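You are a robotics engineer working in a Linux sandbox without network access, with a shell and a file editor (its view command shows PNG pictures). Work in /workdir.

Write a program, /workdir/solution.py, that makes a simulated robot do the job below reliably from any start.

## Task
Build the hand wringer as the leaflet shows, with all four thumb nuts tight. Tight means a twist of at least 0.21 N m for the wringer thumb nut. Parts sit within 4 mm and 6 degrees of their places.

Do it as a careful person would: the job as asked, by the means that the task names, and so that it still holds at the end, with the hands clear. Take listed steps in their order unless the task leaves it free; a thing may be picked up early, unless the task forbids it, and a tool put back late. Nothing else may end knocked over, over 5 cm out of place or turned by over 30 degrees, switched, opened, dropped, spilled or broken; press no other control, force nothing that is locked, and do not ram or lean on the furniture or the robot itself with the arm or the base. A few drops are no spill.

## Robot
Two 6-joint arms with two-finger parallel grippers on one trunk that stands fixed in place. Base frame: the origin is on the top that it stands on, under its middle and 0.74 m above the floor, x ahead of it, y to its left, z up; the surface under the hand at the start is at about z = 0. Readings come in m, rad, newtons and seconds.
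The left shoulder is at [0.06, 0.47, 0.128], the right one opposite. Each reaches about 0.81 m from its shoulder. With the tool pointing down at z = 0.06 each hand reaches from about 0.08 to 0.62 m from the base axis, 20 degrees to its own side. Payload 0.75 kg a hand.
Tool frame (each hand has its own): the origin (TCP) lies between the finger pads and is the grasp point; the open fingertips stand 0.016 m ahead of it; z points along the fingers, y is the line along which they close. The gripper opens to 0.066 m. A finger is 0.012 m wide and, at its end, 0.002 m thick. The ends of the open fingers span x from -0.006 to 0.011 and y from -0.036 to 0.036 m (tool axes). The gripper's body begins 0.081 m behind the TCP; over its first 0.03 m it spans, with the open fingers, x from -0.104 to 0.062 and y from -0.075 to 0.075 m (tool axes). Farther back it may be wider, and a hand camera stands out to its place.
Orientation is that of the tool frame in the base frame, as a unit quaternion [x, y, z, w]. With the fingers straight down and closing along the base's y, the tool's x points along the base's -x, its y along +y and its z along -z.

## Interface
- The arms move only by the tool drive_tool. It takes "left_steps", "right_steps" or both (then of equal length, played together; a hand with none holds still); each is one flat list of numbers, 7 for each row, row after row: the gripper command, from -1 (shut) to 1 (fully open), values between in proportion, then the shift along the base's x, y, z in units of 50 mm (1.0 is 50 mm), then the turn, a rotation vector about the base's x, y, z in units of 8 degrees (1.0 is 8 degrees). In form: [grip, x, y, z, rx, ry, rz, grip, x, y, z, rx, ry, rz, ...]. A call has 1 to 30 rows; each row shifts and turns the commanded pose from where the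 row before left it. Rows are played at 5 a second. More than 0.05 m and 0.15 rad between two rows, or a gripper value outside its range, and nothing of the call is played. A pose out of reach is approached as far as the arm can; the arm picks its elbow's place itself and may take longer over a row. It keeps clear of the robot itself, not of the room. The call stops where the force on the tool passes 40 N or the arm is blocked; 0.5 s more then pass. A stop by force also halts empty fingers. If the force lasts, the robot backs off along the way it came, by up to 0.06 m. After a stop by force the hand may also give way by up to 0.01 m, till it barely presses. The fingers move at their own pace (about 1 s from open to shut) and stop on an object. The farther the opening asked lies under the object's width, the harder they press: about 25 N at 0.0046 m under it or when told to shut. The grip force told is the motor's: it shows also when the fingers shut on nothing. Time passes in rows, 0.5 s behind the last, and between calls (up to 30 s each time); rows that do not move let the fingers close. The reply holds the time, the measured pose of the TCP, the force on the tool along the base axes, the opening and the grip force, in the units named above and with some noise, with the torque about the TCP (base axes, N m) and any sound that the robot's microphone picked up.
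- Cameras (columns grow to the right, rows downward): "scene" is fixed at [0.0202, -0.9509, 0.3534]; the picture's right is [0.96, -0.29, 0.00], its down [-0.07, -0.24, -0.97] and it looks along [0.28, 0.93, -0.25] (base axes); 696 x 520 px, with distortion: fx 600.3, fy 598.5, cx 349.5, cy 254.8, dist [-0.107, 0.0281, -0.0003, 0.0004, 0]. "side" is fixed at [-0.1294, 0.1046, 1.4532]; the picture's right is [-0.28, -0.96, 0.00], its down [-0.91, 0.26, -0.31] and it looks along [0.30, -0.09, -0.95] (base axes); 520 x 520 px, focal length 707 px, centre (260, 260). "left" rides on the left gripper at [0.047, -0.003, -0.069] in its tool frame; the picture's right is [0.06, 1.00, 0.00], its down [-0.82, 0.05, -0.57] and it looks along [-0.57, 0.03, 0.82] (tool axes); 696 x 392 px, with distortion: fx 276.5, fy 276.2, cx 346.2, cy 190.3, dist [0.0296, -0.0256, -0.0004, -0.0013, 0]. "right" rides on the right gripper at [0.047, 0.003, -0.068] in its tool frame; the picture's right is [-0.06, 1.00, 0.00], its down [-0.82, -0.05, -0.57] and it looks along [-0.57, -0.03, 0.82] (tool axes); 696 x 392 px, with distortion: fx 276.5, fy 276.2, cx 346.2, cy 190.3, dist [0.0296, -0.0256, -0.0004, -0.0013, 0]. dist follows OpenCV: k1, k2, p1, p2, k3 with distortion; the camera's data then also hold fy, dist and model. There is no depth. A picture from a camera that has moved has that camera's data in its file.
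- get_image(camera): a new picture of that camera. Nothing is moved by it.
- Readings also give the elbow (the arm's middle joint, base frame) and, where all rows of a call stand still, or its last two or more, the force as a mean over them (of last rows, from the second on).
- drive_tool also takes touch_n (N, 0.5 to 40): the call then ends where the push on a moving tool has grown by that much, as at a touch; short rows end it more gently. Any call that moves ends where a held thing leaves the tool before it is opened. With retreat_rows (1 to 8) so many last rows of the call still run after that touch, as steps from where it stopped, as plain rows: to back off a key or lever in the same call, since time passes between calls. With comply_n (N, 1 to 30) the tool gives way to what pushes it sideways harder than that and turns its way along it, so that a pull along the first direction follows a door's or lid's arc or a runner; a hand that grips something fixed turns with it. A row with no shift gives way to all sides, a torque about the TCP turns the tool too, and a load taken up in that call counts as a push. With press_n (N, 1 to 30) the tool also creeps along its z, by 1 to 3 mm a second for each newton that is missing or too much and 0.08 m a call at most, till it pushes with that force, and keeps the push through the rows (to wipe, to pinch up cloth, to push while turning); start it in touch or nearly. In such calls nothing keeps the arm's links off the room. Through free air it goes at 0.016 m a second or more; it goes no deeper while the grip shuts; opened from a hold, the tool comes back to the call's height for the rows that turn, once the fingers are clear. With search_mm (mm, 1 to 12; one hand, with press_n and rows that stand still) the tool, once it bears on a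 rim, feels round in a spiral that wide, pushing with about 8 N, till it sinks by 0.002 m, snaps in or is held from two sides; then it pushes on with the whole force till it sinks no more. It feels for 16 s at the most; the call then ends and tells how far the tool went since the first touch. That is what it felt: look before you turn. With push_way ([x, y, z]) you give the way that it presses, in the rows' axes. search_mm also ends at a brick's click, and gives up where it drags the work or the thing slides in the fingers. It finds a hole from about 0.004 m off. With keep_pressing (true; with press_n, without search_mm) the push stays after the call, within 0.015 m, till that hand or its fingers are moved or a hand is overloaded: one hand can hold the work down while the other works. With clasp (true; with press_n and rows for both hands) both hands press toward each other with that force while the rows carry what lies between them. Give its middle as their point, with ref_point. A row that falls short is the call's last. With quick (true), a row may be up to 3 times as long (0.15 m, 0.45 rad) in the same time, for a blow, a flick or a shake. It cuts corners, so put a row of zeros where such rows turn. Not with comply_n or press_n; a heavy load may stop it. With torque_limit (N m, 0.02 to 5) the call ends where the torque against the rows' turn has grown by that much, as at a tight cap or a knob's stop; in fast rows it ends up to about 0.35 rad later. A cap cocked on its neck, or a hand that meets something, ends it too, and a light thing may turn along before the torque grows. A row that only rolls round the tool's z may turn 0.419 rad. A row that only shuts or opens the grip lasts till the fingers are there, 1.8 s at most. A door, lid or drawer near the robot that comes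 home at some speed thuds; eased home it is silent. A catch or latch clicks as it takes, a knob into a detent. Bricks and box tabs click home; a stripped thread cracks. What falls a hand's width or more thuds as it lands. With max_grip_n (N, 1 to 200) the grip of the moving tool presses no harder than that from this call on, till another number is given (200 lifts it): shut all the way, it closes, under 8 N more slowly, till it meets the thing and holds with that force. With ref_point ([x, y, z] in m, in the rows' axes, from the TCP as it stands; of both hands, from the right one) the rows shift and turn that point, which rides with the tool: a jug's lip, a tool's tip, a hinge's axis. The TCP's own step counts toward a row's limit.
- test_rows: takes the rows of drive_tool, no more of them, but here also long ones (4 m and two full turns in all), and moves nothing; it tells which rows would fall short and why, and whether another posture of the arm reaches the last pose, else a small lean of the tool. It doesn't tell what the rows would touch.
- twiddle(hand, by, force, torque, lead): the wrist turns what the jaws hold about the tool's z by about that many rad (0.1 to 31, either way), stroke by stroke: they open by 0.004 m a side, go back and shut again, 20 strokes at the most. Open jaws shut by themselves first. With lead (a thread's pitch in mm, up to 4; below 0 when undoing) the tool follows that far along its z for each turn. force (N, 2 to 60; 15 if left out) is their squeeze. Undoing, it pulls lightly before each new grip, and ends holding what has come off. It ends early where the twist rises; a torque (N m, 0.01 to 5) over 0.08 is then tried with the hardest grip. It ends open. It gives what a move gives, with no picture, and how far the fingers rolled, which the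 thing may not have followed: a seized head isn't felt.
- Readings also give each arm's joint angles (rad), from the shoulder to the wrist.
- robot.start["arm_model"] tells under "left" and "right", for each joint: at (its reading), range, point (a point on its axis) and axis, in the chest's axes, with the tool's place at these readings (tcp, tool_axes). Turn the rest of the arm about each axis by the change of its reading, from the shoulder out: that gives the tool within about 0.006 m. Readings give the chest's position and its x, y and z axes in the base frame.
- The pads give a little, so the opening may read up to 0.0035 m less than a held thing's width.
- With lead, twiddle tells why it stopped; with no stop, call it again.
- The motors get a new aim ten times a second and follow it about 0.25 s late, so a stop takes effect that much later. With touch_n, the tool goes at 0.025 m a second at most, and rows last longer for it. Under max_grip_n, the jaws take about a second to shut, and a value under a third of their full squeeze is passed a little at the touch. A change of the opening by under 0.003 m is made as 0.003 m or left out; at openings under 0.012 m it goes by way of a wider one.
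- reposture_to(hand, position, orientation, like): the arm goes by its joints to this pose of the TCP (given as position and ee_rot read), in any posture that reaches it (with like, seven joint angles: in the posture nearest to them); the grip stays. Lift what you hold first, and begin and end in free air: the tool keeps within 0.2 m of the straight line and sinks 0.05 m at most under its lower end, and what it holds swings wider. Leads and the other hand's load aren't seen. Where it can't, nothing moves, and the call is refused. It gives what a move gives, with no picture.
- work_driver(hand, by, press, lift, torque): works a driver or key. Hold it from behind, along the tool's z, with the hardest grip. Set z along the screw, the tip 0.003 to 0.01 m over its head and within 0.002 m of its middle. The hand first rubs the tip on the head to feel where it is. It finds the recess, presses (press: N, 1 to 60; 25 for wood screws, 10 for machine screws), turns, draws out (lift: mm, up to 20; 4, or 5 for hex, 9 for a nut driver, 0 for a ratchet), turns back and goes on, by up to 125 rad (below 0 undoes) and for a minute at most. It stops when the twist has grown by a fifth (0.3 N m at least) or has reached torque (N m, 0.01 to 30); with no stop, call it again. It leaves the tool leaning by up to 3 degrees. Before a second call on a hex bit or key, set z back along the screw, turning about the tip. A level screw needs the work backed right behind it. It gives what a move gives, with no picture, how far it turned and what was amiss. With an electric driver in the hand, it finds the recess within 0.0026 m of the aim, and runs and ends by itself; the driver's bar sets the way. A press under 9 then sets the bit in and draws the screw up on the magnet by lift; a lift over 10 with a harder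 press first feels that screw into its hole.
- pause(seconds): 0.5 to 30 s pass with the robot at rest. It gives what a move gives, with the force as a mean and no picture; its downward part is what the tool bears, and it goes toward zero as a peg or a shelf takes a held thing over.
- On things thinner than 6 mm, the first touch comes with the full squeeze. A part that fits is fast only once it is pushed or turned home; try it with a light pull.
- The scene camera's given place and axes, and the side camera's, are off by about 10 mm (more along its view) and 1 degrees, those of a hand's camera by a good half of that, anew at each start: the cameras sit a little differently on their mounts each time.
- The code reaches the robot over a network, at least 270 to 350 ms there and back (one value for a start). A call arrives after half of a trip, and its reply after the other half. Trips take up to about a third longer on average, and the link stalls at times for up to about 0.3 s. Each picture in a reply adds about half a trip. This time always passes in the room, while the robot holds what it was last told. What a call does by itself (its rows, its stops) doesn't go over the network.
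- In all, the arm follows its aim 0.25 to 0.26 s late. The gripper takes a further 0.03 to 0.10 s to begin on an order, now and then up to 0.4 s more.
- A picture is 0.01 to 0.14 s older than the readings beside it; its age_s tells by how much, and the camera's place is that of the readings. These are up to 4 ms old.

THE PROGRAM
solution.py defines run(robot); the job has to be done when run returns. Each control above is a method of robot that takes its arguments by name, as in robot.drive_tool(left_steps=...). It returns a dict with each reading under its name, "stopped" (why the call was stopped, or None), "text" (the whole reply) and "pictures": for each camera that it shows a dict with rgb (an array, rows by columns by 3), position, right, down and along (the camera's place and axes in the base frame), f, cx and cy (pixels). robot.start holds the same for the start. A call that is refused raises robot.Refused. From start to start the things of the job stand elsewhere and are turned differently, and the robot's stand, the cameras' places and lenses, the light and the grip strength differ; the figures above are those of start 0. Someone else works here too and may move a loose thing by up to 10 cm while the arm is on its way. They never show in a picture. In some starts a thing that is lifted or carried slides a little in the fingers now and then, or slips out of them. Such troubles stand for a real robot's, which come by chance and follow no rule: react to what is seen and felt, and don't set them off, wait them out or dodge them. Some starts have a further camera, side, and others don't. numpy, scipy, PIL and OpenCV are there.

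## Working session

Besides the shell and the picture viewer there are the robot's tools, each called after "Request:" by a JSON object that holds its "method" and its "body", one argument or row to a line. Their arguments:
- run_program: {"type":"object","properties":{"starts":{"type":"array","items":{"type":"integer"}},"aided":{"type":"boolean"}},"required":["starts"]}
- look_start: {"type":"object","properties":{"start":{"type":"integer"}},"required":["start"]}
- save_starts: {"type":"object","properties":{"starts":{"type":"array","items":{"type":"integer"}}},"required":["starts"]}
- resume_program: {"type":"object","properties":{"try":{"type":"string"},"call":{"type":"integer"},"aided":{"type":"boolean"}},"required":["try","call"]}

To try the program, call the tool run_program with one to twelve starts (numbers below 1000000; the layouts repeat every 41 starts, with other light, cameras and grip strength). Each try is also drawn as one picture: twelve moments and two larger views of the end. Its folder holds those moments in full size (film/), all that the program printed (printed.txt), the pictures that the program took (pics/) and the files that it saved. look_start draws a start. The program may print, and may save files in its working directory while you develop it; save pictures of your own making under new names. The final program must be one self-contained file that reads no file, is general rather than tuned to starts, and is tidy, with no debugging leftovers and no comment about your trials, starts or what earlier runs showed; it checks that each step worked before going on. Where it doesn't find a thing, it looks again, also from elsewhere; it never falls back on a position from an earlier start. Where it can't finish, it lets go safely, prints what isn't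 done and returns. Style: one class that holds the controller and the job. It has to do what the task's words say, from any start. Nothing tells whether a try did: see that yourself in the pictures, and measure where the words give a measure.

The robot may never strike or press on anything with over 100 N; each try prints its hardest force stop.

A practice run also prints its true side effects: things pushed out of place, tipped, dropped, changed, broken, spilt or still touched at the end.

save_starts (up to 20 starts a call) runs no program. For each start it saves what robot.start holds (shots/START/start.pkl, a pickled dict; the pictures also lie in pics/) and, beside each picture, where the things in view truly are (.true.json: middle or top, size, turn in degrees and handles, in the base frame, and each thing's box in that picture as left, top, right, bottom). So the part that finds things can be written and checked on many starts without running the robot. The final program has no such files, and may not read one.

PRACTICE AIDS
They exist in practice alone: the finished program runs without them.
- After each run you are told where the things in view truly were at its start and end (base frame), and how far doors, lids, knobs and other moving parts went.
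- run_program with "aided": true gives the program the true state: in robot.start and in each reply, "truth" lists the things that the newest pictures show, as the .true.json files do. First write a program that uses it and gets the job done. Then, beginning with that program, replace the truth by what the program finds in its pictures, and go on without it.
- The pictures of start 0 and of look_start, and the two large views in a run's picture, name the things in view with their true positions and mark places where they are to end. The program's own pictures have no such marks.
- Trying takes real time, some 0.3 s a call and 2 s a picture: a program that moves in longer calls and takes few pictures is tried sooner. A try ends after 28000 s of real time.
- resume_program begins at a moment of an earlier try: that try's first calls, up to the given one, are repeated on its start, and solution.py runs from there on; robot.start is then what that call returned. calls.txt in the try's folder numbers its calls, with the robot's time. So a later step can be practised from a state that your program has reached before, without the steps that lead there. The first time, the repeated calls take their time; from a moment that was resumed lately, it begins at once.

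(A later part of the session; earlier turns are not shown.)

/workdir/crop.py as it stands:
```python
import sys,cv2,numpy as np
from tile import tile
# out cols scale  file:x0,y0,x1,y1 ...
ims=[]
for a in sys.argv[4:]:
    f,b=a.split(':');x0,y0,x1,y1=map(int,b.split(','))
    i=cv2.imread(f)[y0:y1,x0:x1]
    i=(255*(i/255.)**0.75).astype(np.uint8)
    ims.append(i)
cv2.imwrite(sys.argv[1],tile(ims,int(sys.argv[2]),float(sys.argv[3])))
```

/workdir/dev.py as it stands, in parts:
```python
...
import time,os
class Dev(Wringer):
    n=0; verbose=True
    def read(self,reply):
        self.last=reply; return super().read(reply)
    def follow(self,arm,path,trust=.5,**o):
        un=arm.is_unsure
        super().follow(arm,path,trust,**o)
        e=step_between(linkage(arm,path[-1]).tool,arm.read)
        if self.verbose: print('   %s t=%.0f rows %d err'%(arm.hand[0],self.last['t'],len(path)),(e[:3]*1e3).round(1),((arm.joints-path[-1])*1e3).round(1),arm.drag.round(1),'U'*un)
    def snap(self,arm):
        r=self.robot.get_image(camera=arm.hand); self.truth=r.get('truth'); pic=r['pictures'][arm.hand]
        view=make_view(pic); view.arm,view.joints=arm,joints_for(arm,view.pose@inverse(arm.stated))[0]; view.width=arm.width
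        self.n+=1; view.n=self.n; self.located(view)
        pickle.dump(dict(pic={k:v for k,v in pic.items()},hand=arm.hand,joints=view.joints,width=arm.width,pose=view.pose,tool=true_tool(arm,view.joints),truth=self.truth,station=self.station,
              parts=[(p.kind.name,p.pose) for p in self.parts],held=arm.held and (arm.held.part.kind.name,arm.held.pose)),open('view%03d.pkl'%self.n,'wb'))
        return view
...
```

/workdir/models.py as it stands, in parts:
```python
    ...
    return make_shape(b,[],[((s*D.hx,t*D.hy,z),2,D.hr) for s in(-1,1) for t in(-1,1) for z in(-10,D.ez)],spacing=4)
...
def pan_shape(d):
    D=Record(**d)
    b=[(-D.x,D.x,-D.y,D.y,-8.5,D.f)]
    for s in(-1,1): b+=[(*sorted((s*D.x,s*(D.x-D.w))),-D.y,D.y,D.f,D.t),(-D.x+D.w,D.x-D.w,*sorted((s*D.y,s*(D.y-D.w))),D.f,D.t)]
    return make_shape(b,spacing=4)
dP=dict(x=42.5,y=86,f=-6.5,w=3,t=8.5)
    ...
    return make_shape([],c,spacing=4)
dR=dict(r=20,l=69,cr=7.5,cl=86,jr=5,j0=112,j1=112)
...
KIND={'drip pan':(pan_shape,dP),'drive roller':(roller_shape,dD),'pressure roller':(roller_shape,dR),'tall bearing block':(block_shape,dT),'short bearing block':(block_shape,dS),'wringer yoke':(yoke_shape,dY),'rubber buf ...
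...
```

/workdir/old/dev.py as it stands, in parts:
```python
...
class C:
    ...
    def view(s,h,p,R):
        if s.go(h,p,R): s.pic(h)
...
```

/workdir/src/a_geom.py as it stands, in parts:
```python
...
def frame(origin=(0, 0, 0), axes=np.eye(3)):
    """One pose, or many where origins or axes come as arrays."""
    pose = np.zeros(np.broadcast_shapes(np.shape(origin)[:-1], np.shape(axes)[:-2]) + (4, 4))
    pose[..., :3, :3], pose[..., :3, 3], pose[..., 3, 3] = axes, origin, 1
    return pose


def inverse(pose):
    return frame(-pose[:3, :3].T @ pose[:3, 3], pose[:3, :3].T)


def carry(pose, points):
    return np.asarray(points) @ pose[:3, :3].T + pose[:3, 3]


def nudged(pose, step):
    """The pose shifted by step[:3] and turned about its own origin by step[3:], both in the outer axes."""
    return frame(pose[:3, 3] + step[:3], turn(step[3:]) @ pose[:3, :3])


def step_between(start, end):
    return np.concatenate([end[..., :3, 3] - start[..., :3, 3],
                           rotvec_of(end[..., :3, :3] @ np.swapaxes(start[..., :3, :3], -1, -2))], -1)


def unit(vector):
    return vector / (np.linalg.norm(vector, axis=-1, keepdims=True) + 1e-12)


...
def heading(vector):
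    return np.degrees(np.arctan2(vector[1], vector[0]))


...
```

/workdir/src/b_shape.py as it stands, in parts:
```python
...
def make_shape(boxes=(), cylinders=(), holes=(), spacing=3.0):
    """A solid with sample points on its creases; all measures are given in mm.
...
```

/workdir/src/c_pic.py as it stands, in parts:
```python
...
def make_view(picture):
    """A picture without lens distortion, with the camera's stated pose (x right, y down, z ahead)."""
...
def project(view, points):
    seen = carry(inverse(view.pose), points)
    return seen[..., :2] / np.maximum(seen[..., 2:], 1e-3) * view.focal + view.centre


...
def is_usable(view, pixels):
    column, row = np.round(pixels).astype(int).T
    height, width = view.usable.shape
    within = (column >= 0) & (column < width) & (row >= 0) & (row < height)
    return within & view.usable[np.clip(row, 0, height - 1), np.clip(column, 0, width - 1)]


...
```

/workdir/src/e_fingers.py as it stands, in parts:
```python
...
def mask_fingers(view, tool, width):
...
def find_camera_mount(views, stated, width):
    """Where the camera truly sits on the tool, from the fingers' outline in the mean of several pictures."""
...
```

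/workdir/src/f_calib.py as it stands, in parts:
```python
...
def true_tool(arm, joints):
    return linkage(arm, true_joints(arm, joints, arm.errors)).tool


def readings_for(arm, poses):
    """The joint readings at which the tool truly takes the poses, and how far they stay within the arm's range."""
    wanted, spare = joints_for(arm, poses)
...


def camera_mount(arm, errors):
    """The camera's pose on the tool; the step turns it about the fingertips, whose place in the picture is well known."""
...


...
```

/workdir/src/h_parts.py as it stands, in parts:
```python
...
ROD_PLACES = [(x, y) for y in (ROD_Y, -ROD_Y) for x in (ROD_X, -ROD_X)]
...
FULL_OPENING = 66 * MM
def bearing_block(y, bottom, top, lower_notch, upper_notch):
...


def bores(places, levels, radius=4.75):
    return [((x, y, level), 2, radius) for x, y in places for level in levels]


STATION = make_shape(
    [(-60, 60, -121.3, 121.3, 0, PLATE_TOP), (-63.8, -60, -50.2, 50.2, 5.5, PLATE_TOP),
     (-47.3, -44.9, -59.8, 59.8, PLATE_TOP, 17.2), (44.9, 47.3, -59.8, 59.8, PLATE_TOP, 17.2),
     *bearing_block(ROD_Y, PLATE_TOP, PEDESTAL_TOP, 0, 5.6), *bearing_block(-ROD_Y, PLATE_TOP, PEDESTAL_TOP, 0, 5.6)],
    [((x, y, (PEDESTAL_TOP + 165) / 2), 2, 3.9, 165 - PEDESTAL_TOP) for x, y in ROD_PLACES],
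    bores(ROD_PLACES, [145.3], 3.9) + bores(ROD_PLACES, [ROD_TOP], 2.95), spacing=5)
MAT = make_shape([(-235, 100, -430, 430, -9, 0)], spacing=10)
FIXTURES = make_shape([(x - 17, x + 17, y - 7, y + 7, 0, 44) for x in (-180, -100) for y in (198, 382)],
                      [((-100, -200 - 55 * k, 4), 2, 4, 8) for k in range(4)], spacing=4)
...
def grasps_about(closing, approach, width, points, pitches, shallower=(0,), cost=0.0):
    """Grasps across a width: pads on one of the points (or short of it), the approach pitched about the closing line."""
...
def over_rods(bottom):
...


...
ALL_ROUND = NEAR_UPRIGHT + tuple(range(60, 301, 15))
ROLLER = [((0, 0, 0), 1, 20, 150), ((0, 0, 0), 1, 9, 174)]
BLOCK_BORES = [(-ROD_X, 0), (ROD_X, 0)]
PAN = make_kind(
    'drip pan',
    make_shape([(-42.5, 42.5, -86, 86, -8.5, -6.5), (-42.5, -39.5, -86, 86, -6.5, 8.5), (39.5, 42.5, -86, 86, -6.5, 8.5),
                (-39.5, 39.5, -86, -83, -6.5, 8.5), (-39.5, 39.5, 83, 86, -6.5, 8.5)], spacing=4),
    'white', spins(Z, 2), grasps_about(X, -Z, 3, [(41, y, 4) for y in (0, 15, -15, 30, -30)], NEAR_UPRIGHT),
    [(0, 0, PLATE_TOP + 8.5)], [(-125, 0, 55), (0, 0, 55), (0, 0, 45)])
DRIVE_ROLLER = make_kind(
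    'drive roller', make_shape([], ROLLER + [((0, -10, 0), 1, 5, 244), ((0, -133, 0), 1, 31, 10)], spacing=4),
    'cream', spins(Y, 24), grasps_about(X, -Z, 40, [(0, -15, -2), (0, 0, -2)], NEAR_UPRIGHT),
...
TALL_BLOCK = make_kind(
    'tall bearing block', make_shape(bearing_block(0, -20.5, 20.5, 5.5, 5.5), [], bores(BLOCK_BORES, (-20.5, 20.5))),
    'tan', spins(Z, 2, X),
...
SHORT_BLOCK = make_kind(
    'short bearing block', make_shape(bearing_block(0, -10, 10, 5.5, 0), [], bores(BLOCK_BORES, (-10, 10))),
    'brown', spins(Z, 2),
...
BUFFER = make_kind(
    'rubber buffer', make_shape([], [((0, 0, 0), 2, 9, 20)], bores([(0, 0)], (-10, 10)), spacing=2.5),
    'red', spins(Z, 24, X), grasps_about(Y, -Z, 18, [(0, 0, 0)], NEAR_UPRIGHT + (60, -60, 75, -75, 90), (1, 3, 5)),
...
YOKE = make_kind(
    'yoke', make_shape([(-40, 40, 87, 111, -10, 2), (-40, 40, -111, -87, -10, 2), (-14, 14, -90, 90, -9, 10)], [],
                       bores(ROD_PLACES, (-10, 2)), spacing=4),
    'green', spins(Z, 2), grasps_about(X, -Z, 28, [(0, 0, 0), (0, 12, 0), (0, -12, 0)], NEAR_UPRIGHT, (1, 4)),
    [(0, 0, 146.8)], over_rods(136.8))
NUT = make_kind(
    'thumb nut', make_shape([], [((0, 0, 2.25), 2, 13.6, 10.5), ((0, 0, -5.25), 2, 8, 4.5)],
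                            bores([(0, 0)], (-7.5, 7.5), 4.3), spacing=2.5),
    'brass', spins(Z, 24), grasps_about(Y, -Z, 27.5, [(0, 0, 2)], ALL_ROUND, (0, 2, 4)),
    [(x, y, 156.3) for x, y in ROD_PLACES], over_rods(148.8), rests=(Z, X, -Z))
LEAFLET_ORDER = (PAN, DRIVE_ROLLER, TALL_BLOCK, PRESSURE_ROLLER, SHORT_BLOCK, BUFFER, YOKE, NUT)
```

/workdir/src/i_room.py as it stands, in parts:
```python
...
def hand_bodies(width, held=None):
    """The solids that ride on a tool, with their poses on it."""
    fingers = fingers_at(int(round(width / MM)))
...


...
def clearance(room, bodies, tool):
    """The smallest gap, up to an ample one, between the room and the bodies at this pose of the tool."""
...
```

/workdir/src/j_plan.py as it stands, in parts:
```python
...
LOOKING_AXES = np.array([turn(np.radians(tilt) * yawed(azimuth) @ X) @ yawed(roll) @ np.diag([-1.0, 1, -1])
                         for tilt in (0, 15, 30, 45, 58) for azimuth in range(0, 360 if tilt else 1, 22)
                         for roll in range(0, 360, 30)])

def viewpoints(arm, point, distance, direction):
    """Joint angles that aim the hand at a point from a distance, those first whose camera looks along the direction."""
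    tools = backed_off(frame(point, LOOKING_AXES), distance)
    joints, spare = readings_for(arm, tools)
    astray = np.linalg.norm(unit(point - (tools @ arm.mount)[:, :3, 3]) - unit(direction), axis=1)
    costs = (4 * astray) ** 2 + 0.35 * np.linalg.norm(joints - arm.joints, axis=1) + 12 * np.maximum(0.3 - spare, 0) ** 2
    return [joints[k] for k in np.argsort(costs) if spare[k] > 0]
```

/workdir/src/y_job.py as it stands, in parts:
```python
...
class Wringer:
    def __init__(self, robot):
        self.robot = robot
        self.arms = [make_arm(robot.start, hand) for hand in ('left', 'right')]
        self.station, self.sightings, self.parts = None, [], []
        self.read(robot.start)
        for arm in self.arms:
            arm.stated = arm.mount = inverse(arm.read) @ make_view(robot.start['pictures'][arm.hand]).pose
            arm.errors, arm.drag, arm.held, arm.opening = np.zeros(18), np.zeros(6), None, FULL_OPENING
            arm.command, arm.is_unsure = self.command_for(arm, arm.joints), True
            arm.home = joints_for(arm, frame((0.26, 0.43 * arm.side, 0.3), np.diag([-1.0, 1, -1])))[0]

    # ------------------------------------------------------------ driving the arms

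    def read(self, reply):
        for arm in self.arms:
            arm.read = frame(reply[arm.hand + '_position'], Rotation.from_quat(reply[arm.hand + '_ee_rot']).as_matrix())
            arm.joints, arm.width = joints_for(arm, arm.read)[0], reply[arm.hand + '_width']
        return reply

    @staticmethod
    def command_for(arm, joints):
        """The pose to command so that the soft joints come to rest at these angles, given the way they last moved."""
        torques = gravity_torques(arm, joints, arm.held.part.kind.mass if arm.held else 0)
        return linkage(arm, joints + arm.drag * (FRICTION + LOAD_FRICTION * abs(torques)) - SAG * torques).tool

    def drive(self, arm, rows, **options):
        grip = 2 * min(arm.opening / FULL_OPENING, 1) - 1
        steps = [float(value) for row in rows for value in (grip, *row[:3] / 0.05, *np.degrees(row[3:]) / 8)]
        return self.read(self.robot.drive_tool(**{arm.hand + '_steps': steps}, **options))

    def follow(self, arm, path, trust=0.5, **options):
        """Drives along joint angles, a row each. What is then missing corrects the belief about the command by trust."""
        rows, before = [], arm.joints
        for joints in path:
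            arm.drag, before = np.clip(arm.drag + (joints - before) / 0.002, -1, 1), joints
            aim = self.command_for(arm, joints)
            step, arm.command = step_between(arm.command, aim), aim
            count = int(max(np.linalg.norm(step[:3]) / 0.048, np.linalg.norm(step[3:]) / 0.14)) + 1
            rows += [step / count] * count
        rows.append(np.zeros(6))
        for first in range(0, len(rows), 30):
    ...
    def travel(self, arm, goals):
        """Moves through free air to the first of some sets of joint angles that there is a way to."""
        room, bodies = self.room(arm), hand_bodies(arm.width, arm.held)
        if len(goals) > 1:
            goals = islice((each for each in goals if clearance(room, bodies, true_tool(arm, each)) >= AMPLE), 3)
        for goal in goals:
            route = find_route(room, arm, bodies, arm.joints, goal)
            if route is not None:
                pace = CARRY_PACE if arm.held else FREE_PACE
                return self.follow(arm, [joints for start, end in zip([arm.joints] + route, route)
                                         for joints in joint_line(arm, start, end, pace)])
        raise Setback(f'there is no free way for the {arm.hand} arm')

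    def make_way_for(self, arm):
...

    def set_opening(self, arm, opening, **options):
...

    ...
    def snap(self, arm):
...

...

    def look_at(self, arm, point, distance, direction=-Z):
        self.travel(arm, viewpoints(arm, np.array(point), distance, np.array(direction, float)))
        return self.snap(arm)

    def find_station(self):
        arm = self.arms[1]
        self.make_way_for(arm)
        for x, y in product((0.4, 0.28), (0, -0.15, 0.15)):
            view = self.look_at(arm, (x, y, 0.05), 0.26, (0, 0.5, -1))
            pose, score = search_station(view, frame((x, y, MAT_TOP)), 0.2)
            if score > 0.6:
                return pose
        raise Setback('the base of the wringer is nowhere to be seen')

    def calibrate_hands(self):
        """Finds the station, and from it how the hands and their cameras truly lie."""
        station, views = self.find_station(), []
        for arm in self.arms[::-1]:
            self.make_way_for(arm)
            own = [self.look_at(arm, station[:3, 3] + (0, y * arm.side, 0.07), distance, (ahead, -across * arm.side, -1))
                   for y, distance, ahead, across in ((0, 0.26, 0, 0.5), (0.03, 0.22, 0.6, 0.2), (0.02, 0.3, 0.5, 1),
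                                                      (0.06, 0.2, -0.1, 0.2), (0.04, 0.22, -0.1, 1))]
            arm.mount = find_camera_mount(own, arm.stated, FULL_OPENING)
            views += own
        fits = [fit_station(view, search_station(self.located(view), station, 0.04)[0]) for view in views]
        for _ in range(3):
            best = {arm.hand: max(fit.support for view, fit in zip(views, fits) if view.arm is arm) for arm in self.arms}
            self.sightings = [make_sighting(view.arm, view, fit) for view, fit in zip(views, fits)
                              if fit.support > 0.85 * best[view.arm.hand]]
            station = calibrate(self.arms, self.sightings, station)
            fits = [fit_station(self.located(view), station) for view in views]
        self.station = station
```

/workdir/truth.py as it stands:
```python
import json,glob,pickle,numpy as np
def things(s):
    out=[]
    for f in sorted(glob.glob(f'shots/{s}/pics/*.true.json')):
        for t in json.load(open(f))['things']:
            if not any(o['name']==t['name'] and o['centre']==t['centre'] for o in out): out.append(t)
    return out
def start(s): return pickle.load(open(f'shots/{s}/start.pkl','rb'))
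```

View /workdir/v/a.png

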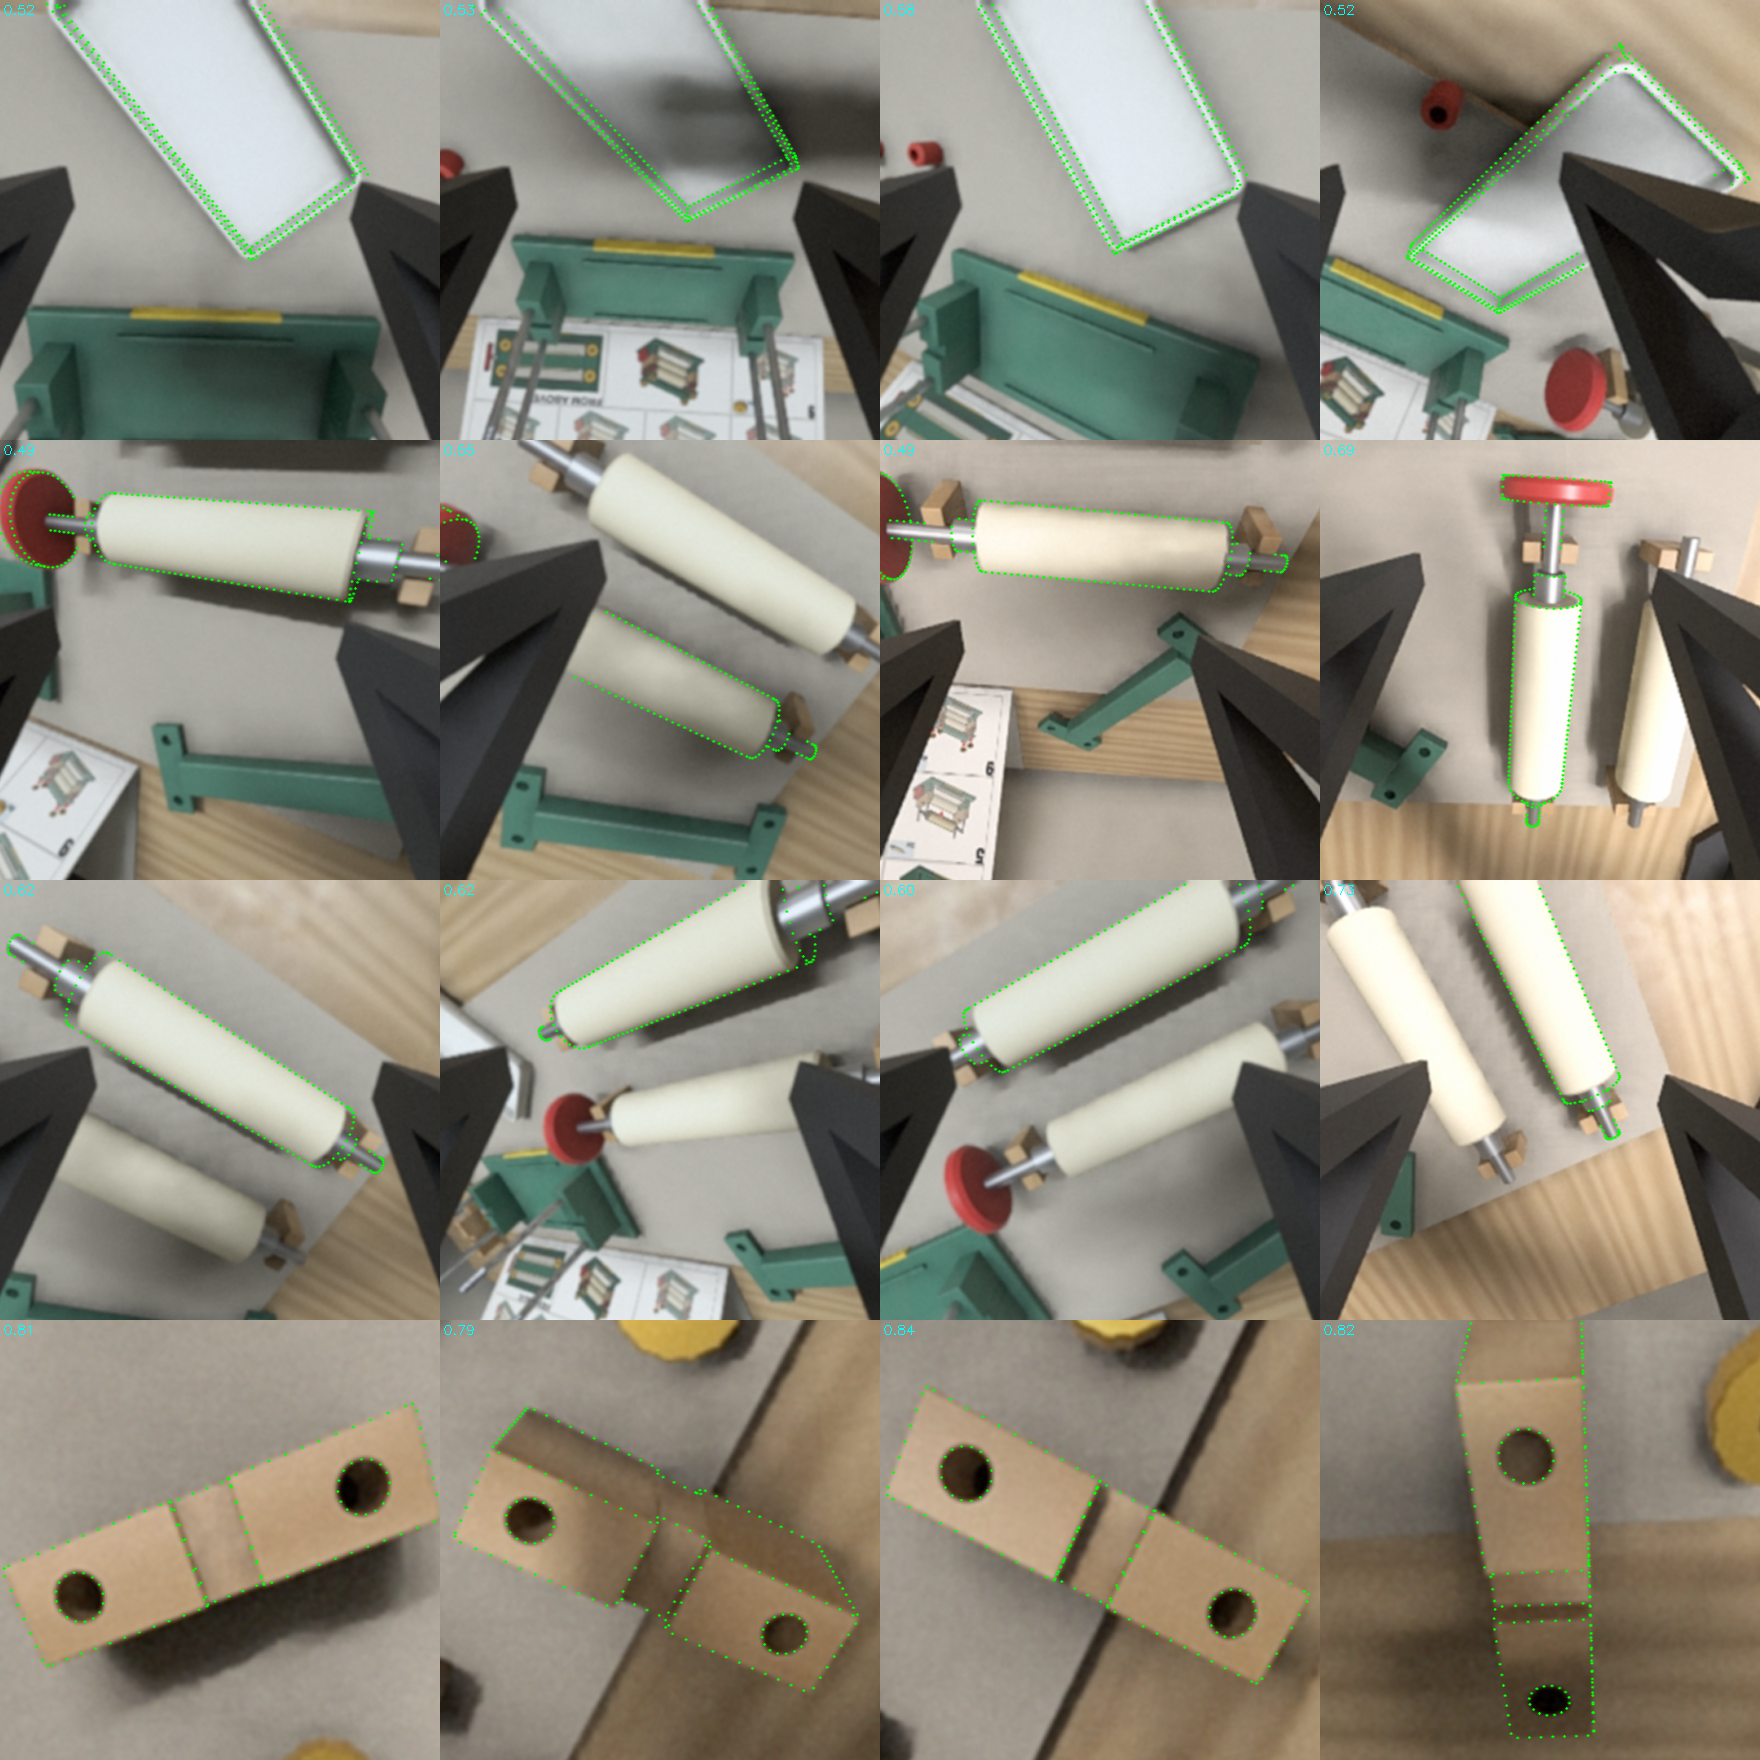

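View /workdir/v/b.png

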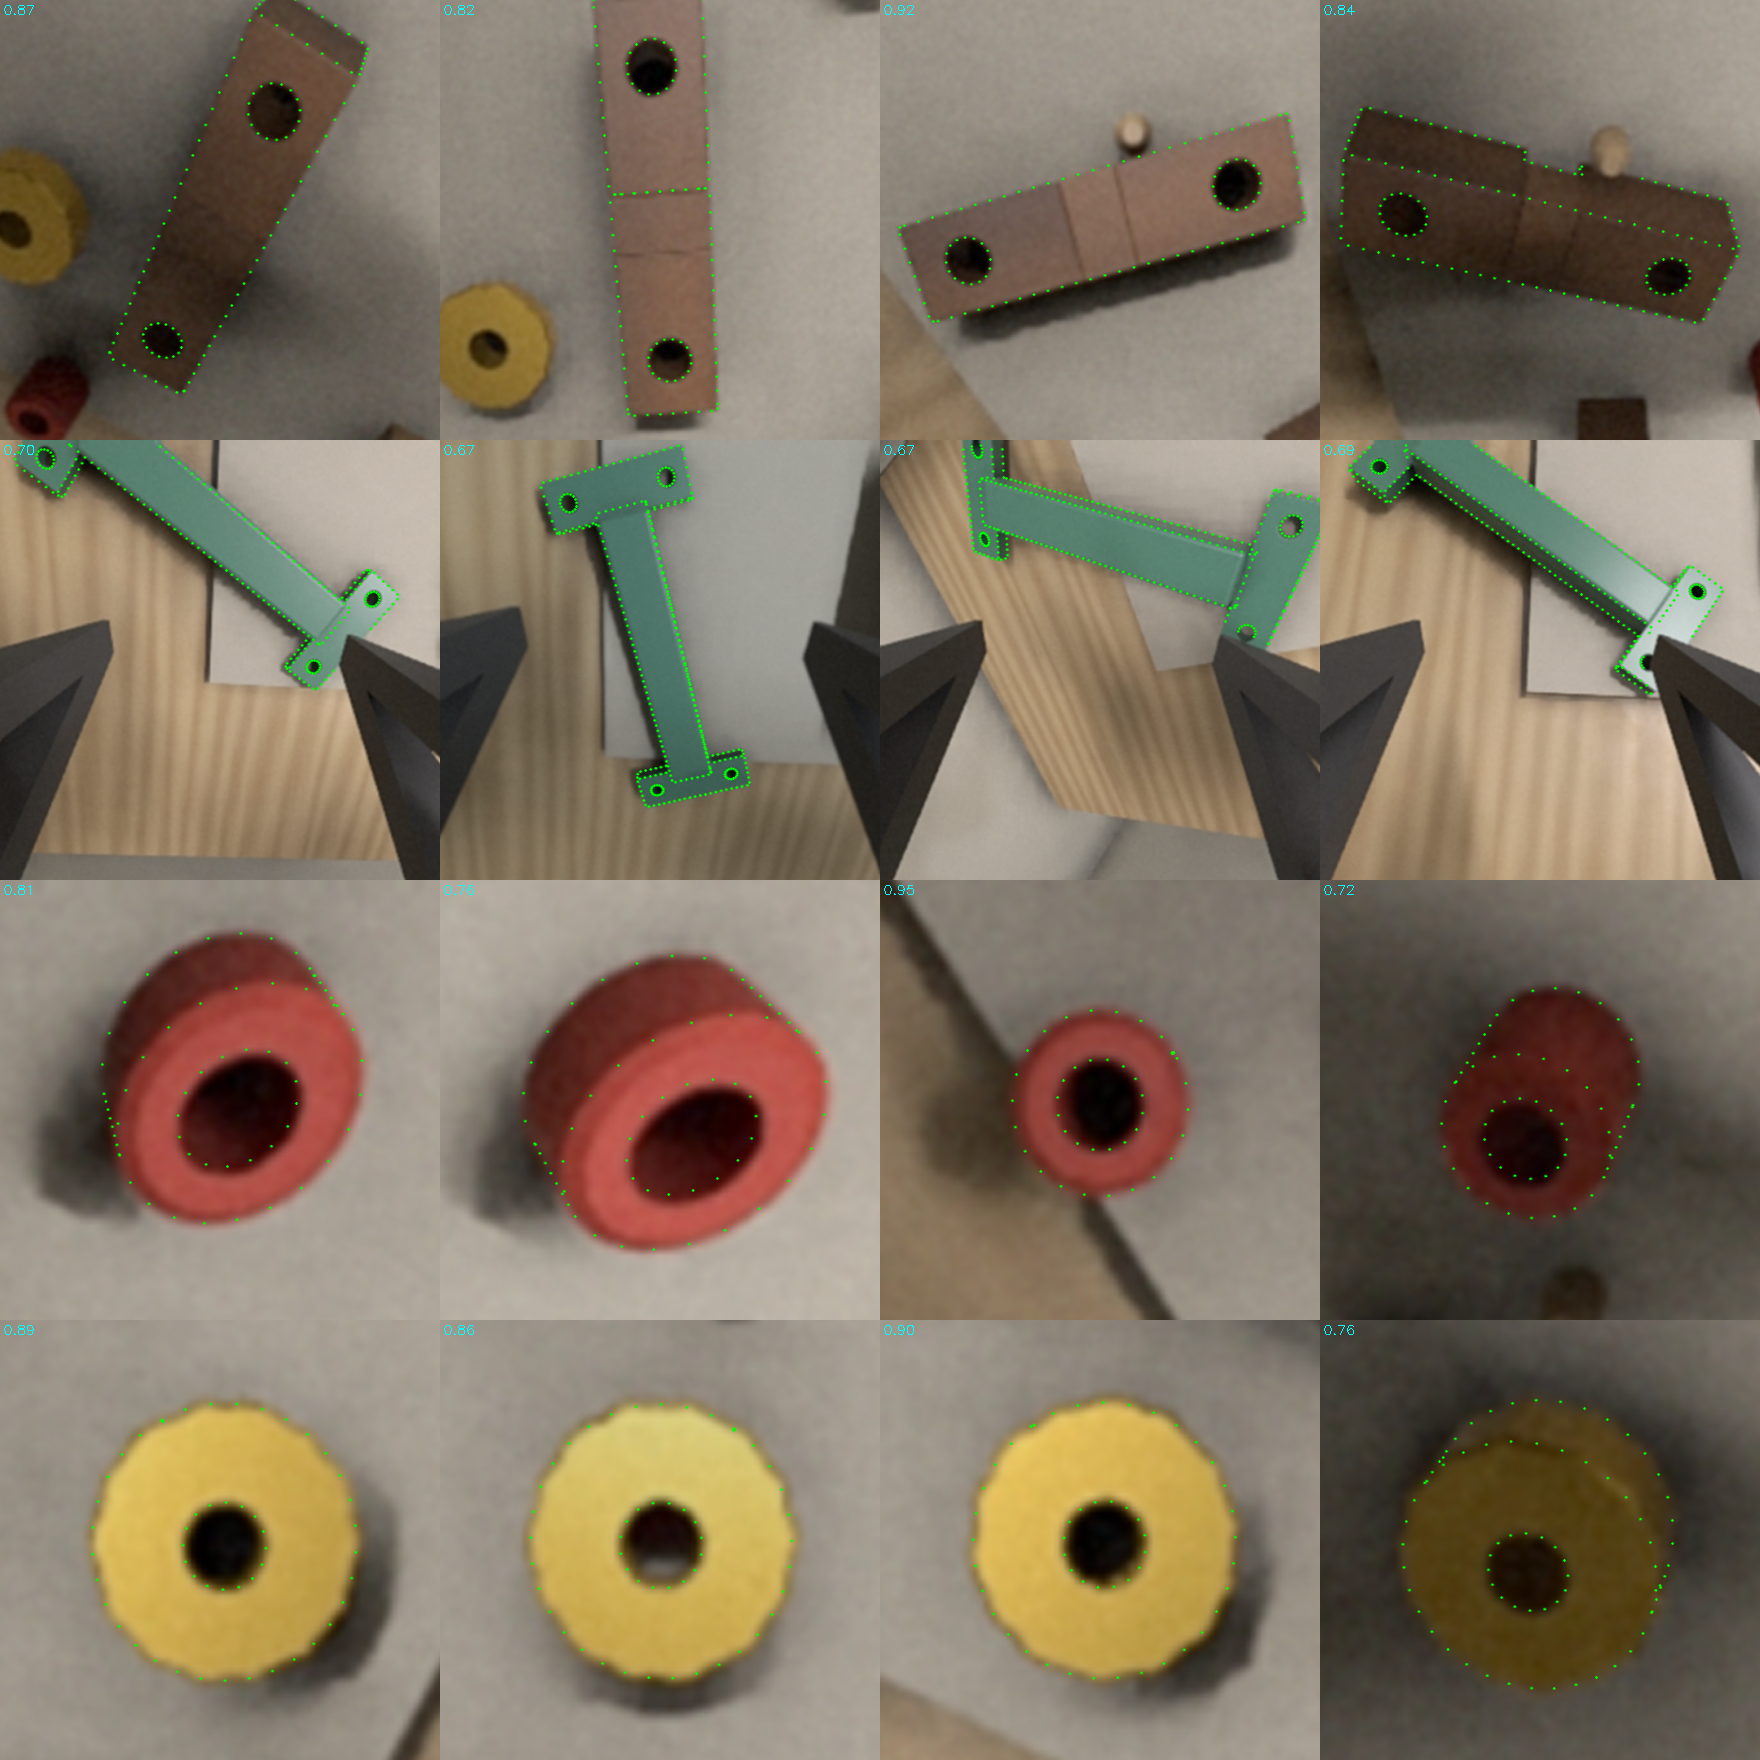

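```bash
cd /workdir; python - <<'E'
s=open('models.py').read()
s=s.replace("dR=dict(r=20,l=75,cr=9,cl=87","dR=dict(r=20,l=69,cr=7.5,cl=86").replace("dD=dict(r=20,l=75,cr=9,cl=87,jr=5,j0=132,j1=112,wr=31,w0=128,w1=138)","dD=dict(r=20,l=69,cr=7.5,cl=86,jr=5,j0=132,j1=112,wr=30.5,w0=127,w1=137)")
s=s.replace("dY=dict(x=40,yi=87,yo=111,ez=2,bw=14,bl=90,b0=-9,b1=10,hx=28,hy=98.4,hr=4.75)","dY=dict(x=39.9,yi=85.6,yo=111,ez=0,bw=13.9,bl=86,b0=-9.7,b1=9.5,hx=28,hy=98.4,hr=4.6)")
s=s.replace("""    b=[(-D.x,D.x,-D.y,D.y,-8.5,D.f)]
    for s in(-1,1): b+=[(*sorted((s*D.x,s*(D.x-D.w))),-D.y,D.y,D.f,D.t),(-D.x+D.w,D.x-D.w,*sorted((s*D.y,s*(D.y-D.w))),D.f,D.t)]
""","""    b=[(-D.x,D.x,-D.y,D.y,-8.5,D.f)]
    for s in(-1,1): b+=[(*sorted((s*D.x,s*(D.x-D.w))),-D.y,D.y,D.f,D.t),(-D.x+D.w,D.x-D.w,*sorted((s*D.y,s*(D.y-D.w))),D.f,D.t)]
""")
open('models.py','w').write(s)
E
python u9.py 'drive roller' 'pressure roller' 'wringer yoke'
python crop.py v/b.png 2 4 runs/003_start0/pics/035_right.png:340,0,580,140 runs/003_start0/pics/038_right.png:456,45,696,185 runs/003_start0/pics/010_left.png:0,0,240,140 runs/003_start0/pics/007_left.png:100,0,340,140
```

```text
drive roller n 10 support 0.613 r=19.77(0.07) l=69.00(4.00) cr=9.05(0.16) cl=86.77(0.23) jr=4.97(0.15) j1=111.40(0.40) wr=27.79(0.14) w0=126.08(0.25) w1=138.05(0.27)
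    offset mean [ 3.7 -2.1  0.2] sd [0.5 1.1 0.4]
pressure roller n 8 support 0.7 r=19.88(0.06) l=69.00(4.00) cr=9.09(0.14) cl=86.92(0.22) jr=4.87(0.14) j0=111.64(0.36) j1=111.98(0.36)
    offset mean [ 3.6 -1.7  0.1] sd [0.4 1.1 0.4]
wringer yoke n 12 support 0.771 x=39.99(0.14) yi=85.67(0.16) yo=111.41(0.21) ez=-0.92(0.25) bw=14.85(0.06) bl=84.55(0.27) b0=-8.38(0.30) b1=7.84(0.26) hx=28.18(0.12) hy=98.71(0.20) hr=4.58(0.07)
    offset mean [ 3.2 -2.1  0.1] sd [2.4 1.4 0.5]
```

View /workdir/v/b.png

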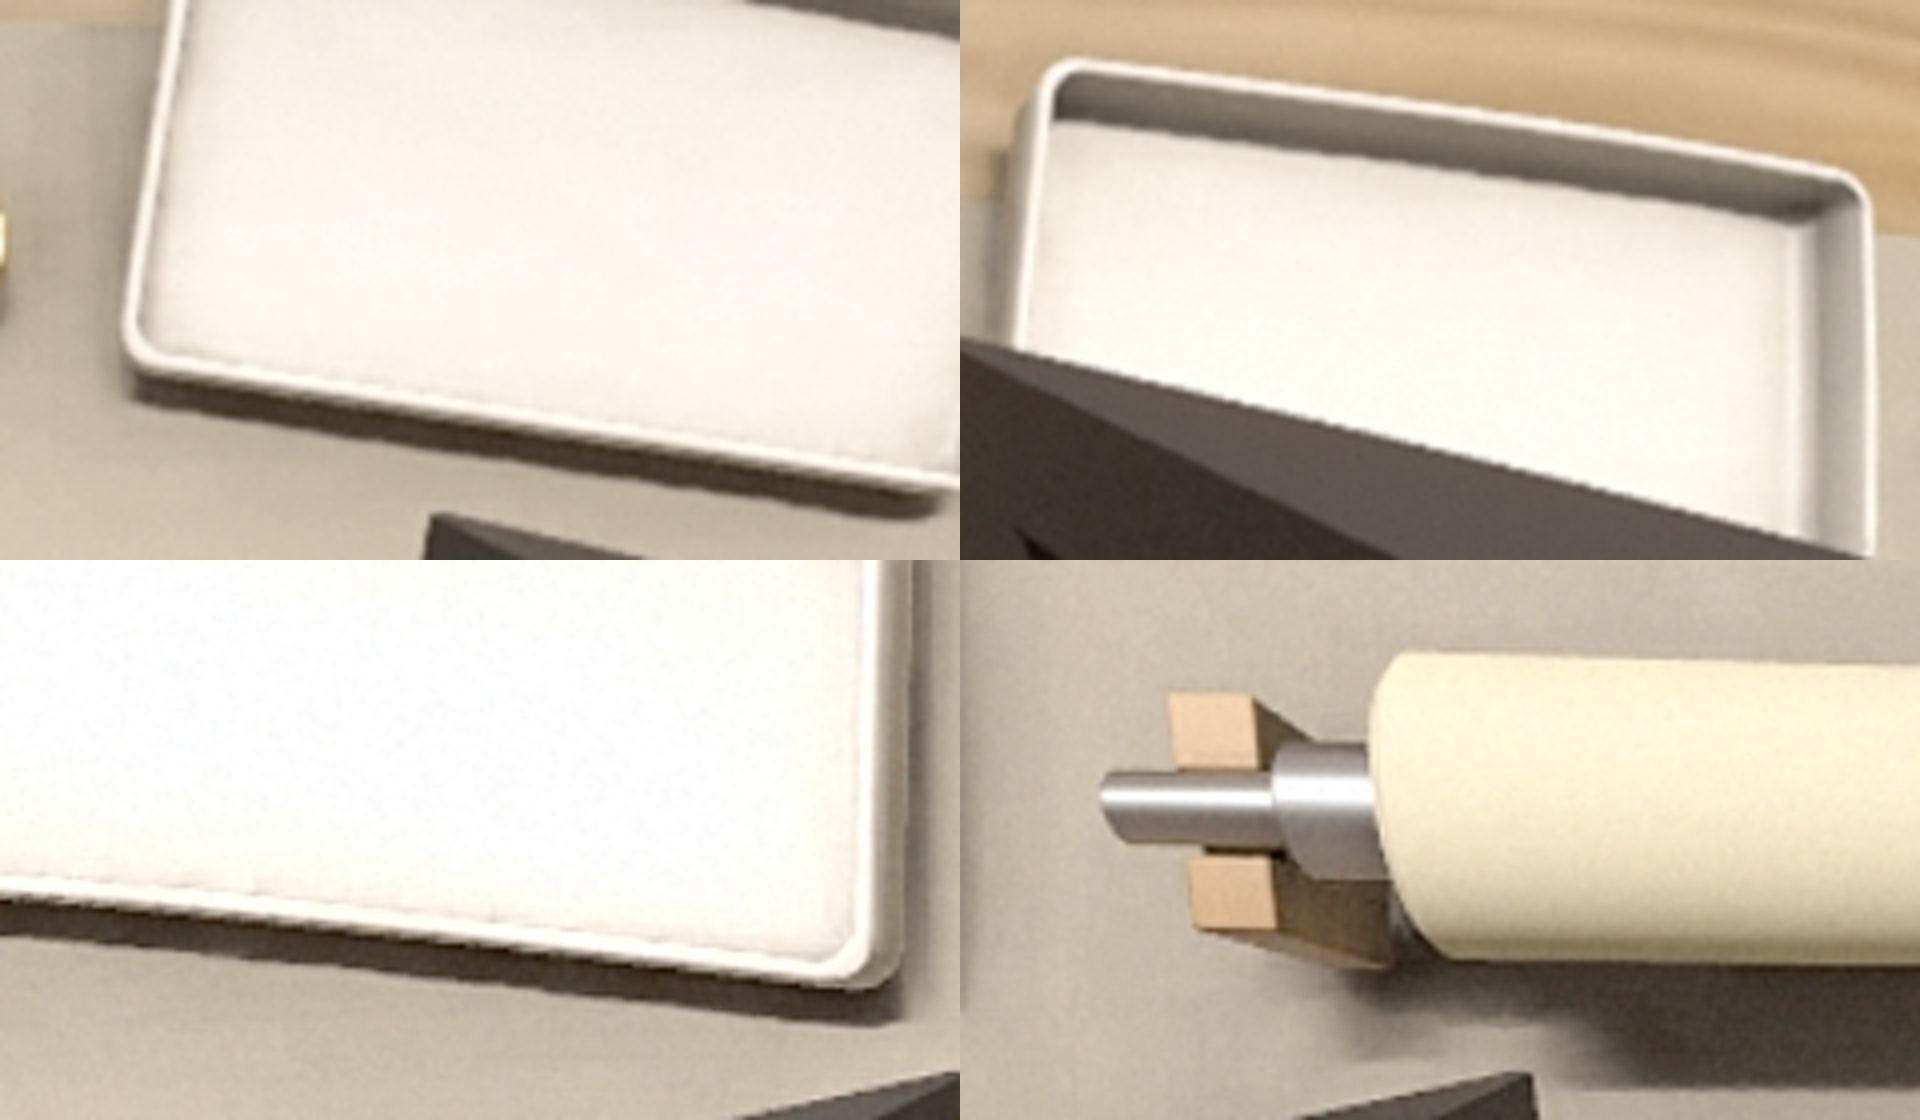

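```bash
cd /workdir; python - <<'E'
import re
def sub(p,a,b):
    s=open(p).read(); assert a in s,(p,a); open(p,'w').write(s.replace(a,b))
h='src/h_parts.py'
sub(h,"radius=4.75","radius=4.6")
sub(h,"ROLLER = [((0, 0, 0), 1, 20, 150), ((0, 0, 0), 1, 9, 174)]","ROLLER = [((0, 0, 0), 1, 19.9, 138.6), ((0, 0, 0), 1, 9, 174)]")
sub(h,"""    make_shape([(-42.5, 42.5, -86, 86, -8.5, -6.5), (-42.5, -39.5, -86, 86, -6.5, 8.5), (39.5, 42.5, -86, 86, -6.5, 8.5),
                (-39.5, 39.5, -86, -83, -6.5, 8.5), (-39.5, 39.5, 83, 86, -6.5, 8.5)], spacing=4),""",
"""    make_shape([(-41.6, 41.6, -85.1, 85.1, -8.5, -7), (-41.6, -40.2, -85.1, 85.1, -7, 6.9), (40.2, 41.6, -85.1, 85.1, -7, 6.9),
                (-40.2, 40.2, -85.1, -83.7, -7, 6.9), (-40.2, 40.2, 83.7, 85.1, -7, 6.9)],
               [((x, 0, 6.9), 1, 1.6, 168) for x in (-40.9, 40.9)] + [((0, y, 6.9), 0, 1.6, 81) for y in (-84.4, 84.4)], spacing=4),""")
sub(h,"((0, -133, 0), 1, 31, 10)","((0, -132, 0), 1, 28.5, 12)")
sub(h,"bearing_block(0, -20.5, 20.5, 5.5, 5.5), [], bores(BLOCK_BORES, (-20.5, 20.5))","bearing_block(0, -20.3, 20.3, 5.5, 5.5), [], bores(BLOCK_BORES, (-20.3, 20.3))")
sub(h,"bearing_block(0, -10, 10, 5.5, 0), [], bores(BLOCK_BORES, (-10, 10))","bearing_block(0, -9.8, 9.8, 5.4, 0), [], bores(BLOCK_BORES, (-9.8, 9.8))")
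sub(h,"make_shape([], [((0, 0, 0), 2, 9, 20)], bores([(0, 0)], (-10, 10)), spacing=2.5)","make_shape([], [((0, 0, 0), 2, 8.9, 17.6), ((0, 0, 0), 2, 4.6, 19.6)], spacing=2)")
sub(h,"""[(-40, 40, 87, 111, -10, 2), (-40, 40, -111, -87, -10, 2), (-14, 14, -90, 90, -9, 10)], [],
                       bores(ROD_PLACES, (-10, 2))""","""[(-40, 40, 85.6, 111, -9.7, -0.3), (-40, 40, -111, -85.6, -9.7, -0.3), (-14.8, 14.8, -85.6, 85.6, -9.2, 9.2)], [],
                       bores(ROD_PLACES, (-9.7, -0.3))""")
sub(h,"grasps_about(X, -Z, 28,","grasps_about(X, -Z, 30,")
sub(h,"[((0, 0, 2.25), 2, 13.6, 10.5), ((0, 0, -5.25), 2, 8, 4.5)]","[((0, 0, 2), 2, 13.5, 11), ((0, 0, -5.5), 2, 8, 4)]")
sub(h,"(-7.5, 7.5), 4.3), spacing=2.5","(-7.5, 7.5), 4.25), spacing=2")
sub(h,"[(x, y, 156.3) for x, y in ROD_PLACES], over_rods(148.8)","[(x, y, 154.3) for x, y in ROD_PLACES], over_rods(146.8)")
sub(h,"for y in (198, 382)]","for y in (194, 386)]")
j='src/j_plan.py'; s=open(j).read(); s=s[:s.index("def viewpoints")]+'''def viewpoints(arm, points, distance, direction):
    """Joint angles from which the hand's camera sees the points past the fingers, the best along the direction first."""
    rays = LOOKING_AXES @ unit(30 * MM * Z - arm.mount[:3, 3])
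    middle = (points.min(0) + points.max(0)) / 2
    tools = frame(middle - distance * rays - LOOKING_AXES @ arm.mount[:3, 3], LOOKING_AXES)
    joints, spare = readings_for(arm, tools)
    on_tool = (points - tools[:, None, :3, 3]) @ LOOKING_AXES
    hidden = 1 - is_usable(arm.window, project(arm.window, on_tool.reshape(-1, 3))).reshape(len(tools), -1).mean(1)
    costs = (12 * np.sum((rays - unit(direction)) ** 2, axis=1) + 5 * hidden + 12 * np.maximum(0.3 - spare, 0) ** 2
             + 0.3 * np.linalg.norm(joints - arm.joints, axis=1))
    return [joints[k] for k in np.argsort(costs) if spare[k] > 0]


def patch_around(centre, half):
    return np.array([np.add(centre, (x, y, 0)) for x, y in product(np.linspace(-half, half, 5), repeat=2)])


'''; open(j,'w').write(s)
y='src/y_job.py'
sub(y,"""            arm.stated = arm.mount = inverse(arm.read) @ make_view(robot.start['pictures'][arm.hand]).pose
""","""            arm.window = make_view(robot.start['pictures'][arm.hand])
            arm.stated = inverse(arm.read) @ arm.window.pose
            self.set_mount(arm, arm.stated)
""")
sub(y,"""        if len(goals) > 1:
            goals = islice((each for each in goals if clearance(room, bodies, true_tool(arm, each)) >= AMPLE), 3)
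""","")
sub(y,"""    def look_at(self, arm, point, distance, direction=-Z):
        self.travel(arm, viewpoints(arm, np.array(point), distance, np.array(direction, float)))
        return self.snap(arm)
""","""    @staticmethod
    def set_mount(arm, mount):
        \"\"\"Notes where the camera sits on the tool, and with that its window between the open fingers.\"\"\"
        arm.mount = arm.window.pose = mount
        mask_fingers(arm.window, frame(), FULL_OPENING)

    def look_at(self, arm, points, distance, direction=-Z):
        room, bodies = self.room(arm), hand_bodies(FULL_OPENING)
        self.travel(arm, islice((joints for joints in viewpoints(arm, points, distance, np.array(direction, float))
                                 if clearance(room, bodies, true_tool(arm, joints)) >= AMPLE), 3))
        if arm.opening < FULL_OPENING:
            self.set_opening(arm, FULL_OPENING)
        return self.snap(arm)
""")
sub(y,"self.look_at(arm, (x, y, 0.05), 0.26, (0, 0.5, -1))","self.look_at(arm, patch_around((x, y, 0.05), 0.12), 0.36, (0, 0.5, -1))")
sub(y,"""            own = [self.look_at(arm, station[:3, 3] + (0, y * arm.side, 0.07), distance, (ahead, -across * arm.side, -1))
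                   for y, distance, ahead, across in ((0, 0.26, 0, 0.5), (0.03, 0.22, 0.6, 0.2), (0.02, 0.3, 0.5, 1),
                                                      (0.06, 0.2, -0.1, 0.2), (0.04, 0.22, -0.1, 1))]
            arm.mount = find_camera_mount(own, arm.stated, FULL_OPENING)
""","""            own = [self.look_at(arm, carry(station, STATION.corners), distance, (ahead, -across * arm.side, -1))
                   for distance, ahead, across in ((0.28, 0, 0.4), (0.28, 0.7, 0.2), (0.42, 0.7, 1.1), (0.4, -0.1, 1.3),
                                                   (0.26, 0, 0.9))]
            self.set_mount(arm, find_camera_mount(own, arm.stated, FULL_OPENING))
""")
d='dev.py'
sub(d,"""        if self.verbose: print('   %s t=%.0f rows %d err'%(arm.hand[0],self.last['t'],len(path)),(e[:3]*1e3).round(1),((arm.joints-path[-1])*1e3).round(1),arm.drag.round(1),'U'*un)
""","""        log('   %s t=%.0f #%d rows %d err'%(arm.hand[0],self.last['t'],self.calls,len(path)),(e[:3]*1e3).round(1),((arm.joints-path[-1])*1e3).round(1),np.array(self.last[arm.hand+'_force']),'w%.1f'%(arm.width*1e3),'U'*un)
        pickle.dump(dict(hand=arm.hand,joints=arm.joints,drag=arm.drag,raw=arm.raw,trust=trust,held=arm.held and arm.held.part.kind.name,n=len(path),want=path[-1]),open('moves.pkl','ab'))
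    def drive(self,arm,rows,**o):
        if not hasattr(arm,'raw'): arm.raw=arm.read
        for r in rows: arm.raw=nudged(arm.raw,r)
        self.calls+=1
        return super().drive(arm,rows,**o)
""")
sub(d,"class Dev(Wringer):\n    n=0; verbose=True","def log(*a): print(*a,file=open('log.txt','a'))\nclass Dev(Wringer):\n    n=0; calls=0")
sub(d,"self.n+=1; view.n=self.n;","self.n+=1; self.calls+=1; view.n=self.n; log('   view',self.n);")
E
cat > solution.py <<'E'
import sys; sys.path.insert(0,'/workdir')
from dev import *
def run(robot):
    w=Dev(robot); t0=time.process_time()
    w.calibrate_hands(); log('cpu',time.process_time()-t0,w.station[:3,3],heading(w.station[:,0]),len(w.sightings))
    for A in w.arms: log(A.hand,np.degrees(A.errors[:6]).round(1),(A.errors[12:15]*1e3).round(1),(step_between(A.stated,A.mount)[:3]*1e3).round(1))
    r=[x.root@step_between(inverse(true_tool(x.arm,x.joints)@camera_mount(x.arm,x.arm.errors))@w.station,x.seen) for x in w.sightings]; log('chi',np.mean(np.square(r),1).round(1))
    import truth; os.chdir('/workdir'); T=truth.things(int(cwd.split('start')[-1])); os.chdir(cwd)
    ball=make_shape([],[((0,0,0),2,45,70)])
    w.parts=[Record(kind=PAN,shape=ball,pose=frame(t['centre'])) for t in T]
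    for A in w.arms:
        w.make_way_for(A)
        for x,y in ((-.22,.09),(-.1,.11),(.04,.24),(-.1,.28),(-.22,.26),(-.22,.43),(-.1,.44),(.04,.42))[::A.side]:
            w.look_at(A,patch_around(carry(w.station,(x,y*A.side,.01)),.09),.29)
        for t in T:
            c=np.array(t['centre']); big=t['size'][0]>.1
            if (A.side>0)==(big or c[1]>.02):
                try: w.look_at(A,patch_around(c,.08 if big else .04),.25 if big else .17,(.3,-.3*A.side,-1))
                except Setback as e: log(t['name'],e)
cwd=os.getcwd()
E
echo ok
```

```text
ok
```

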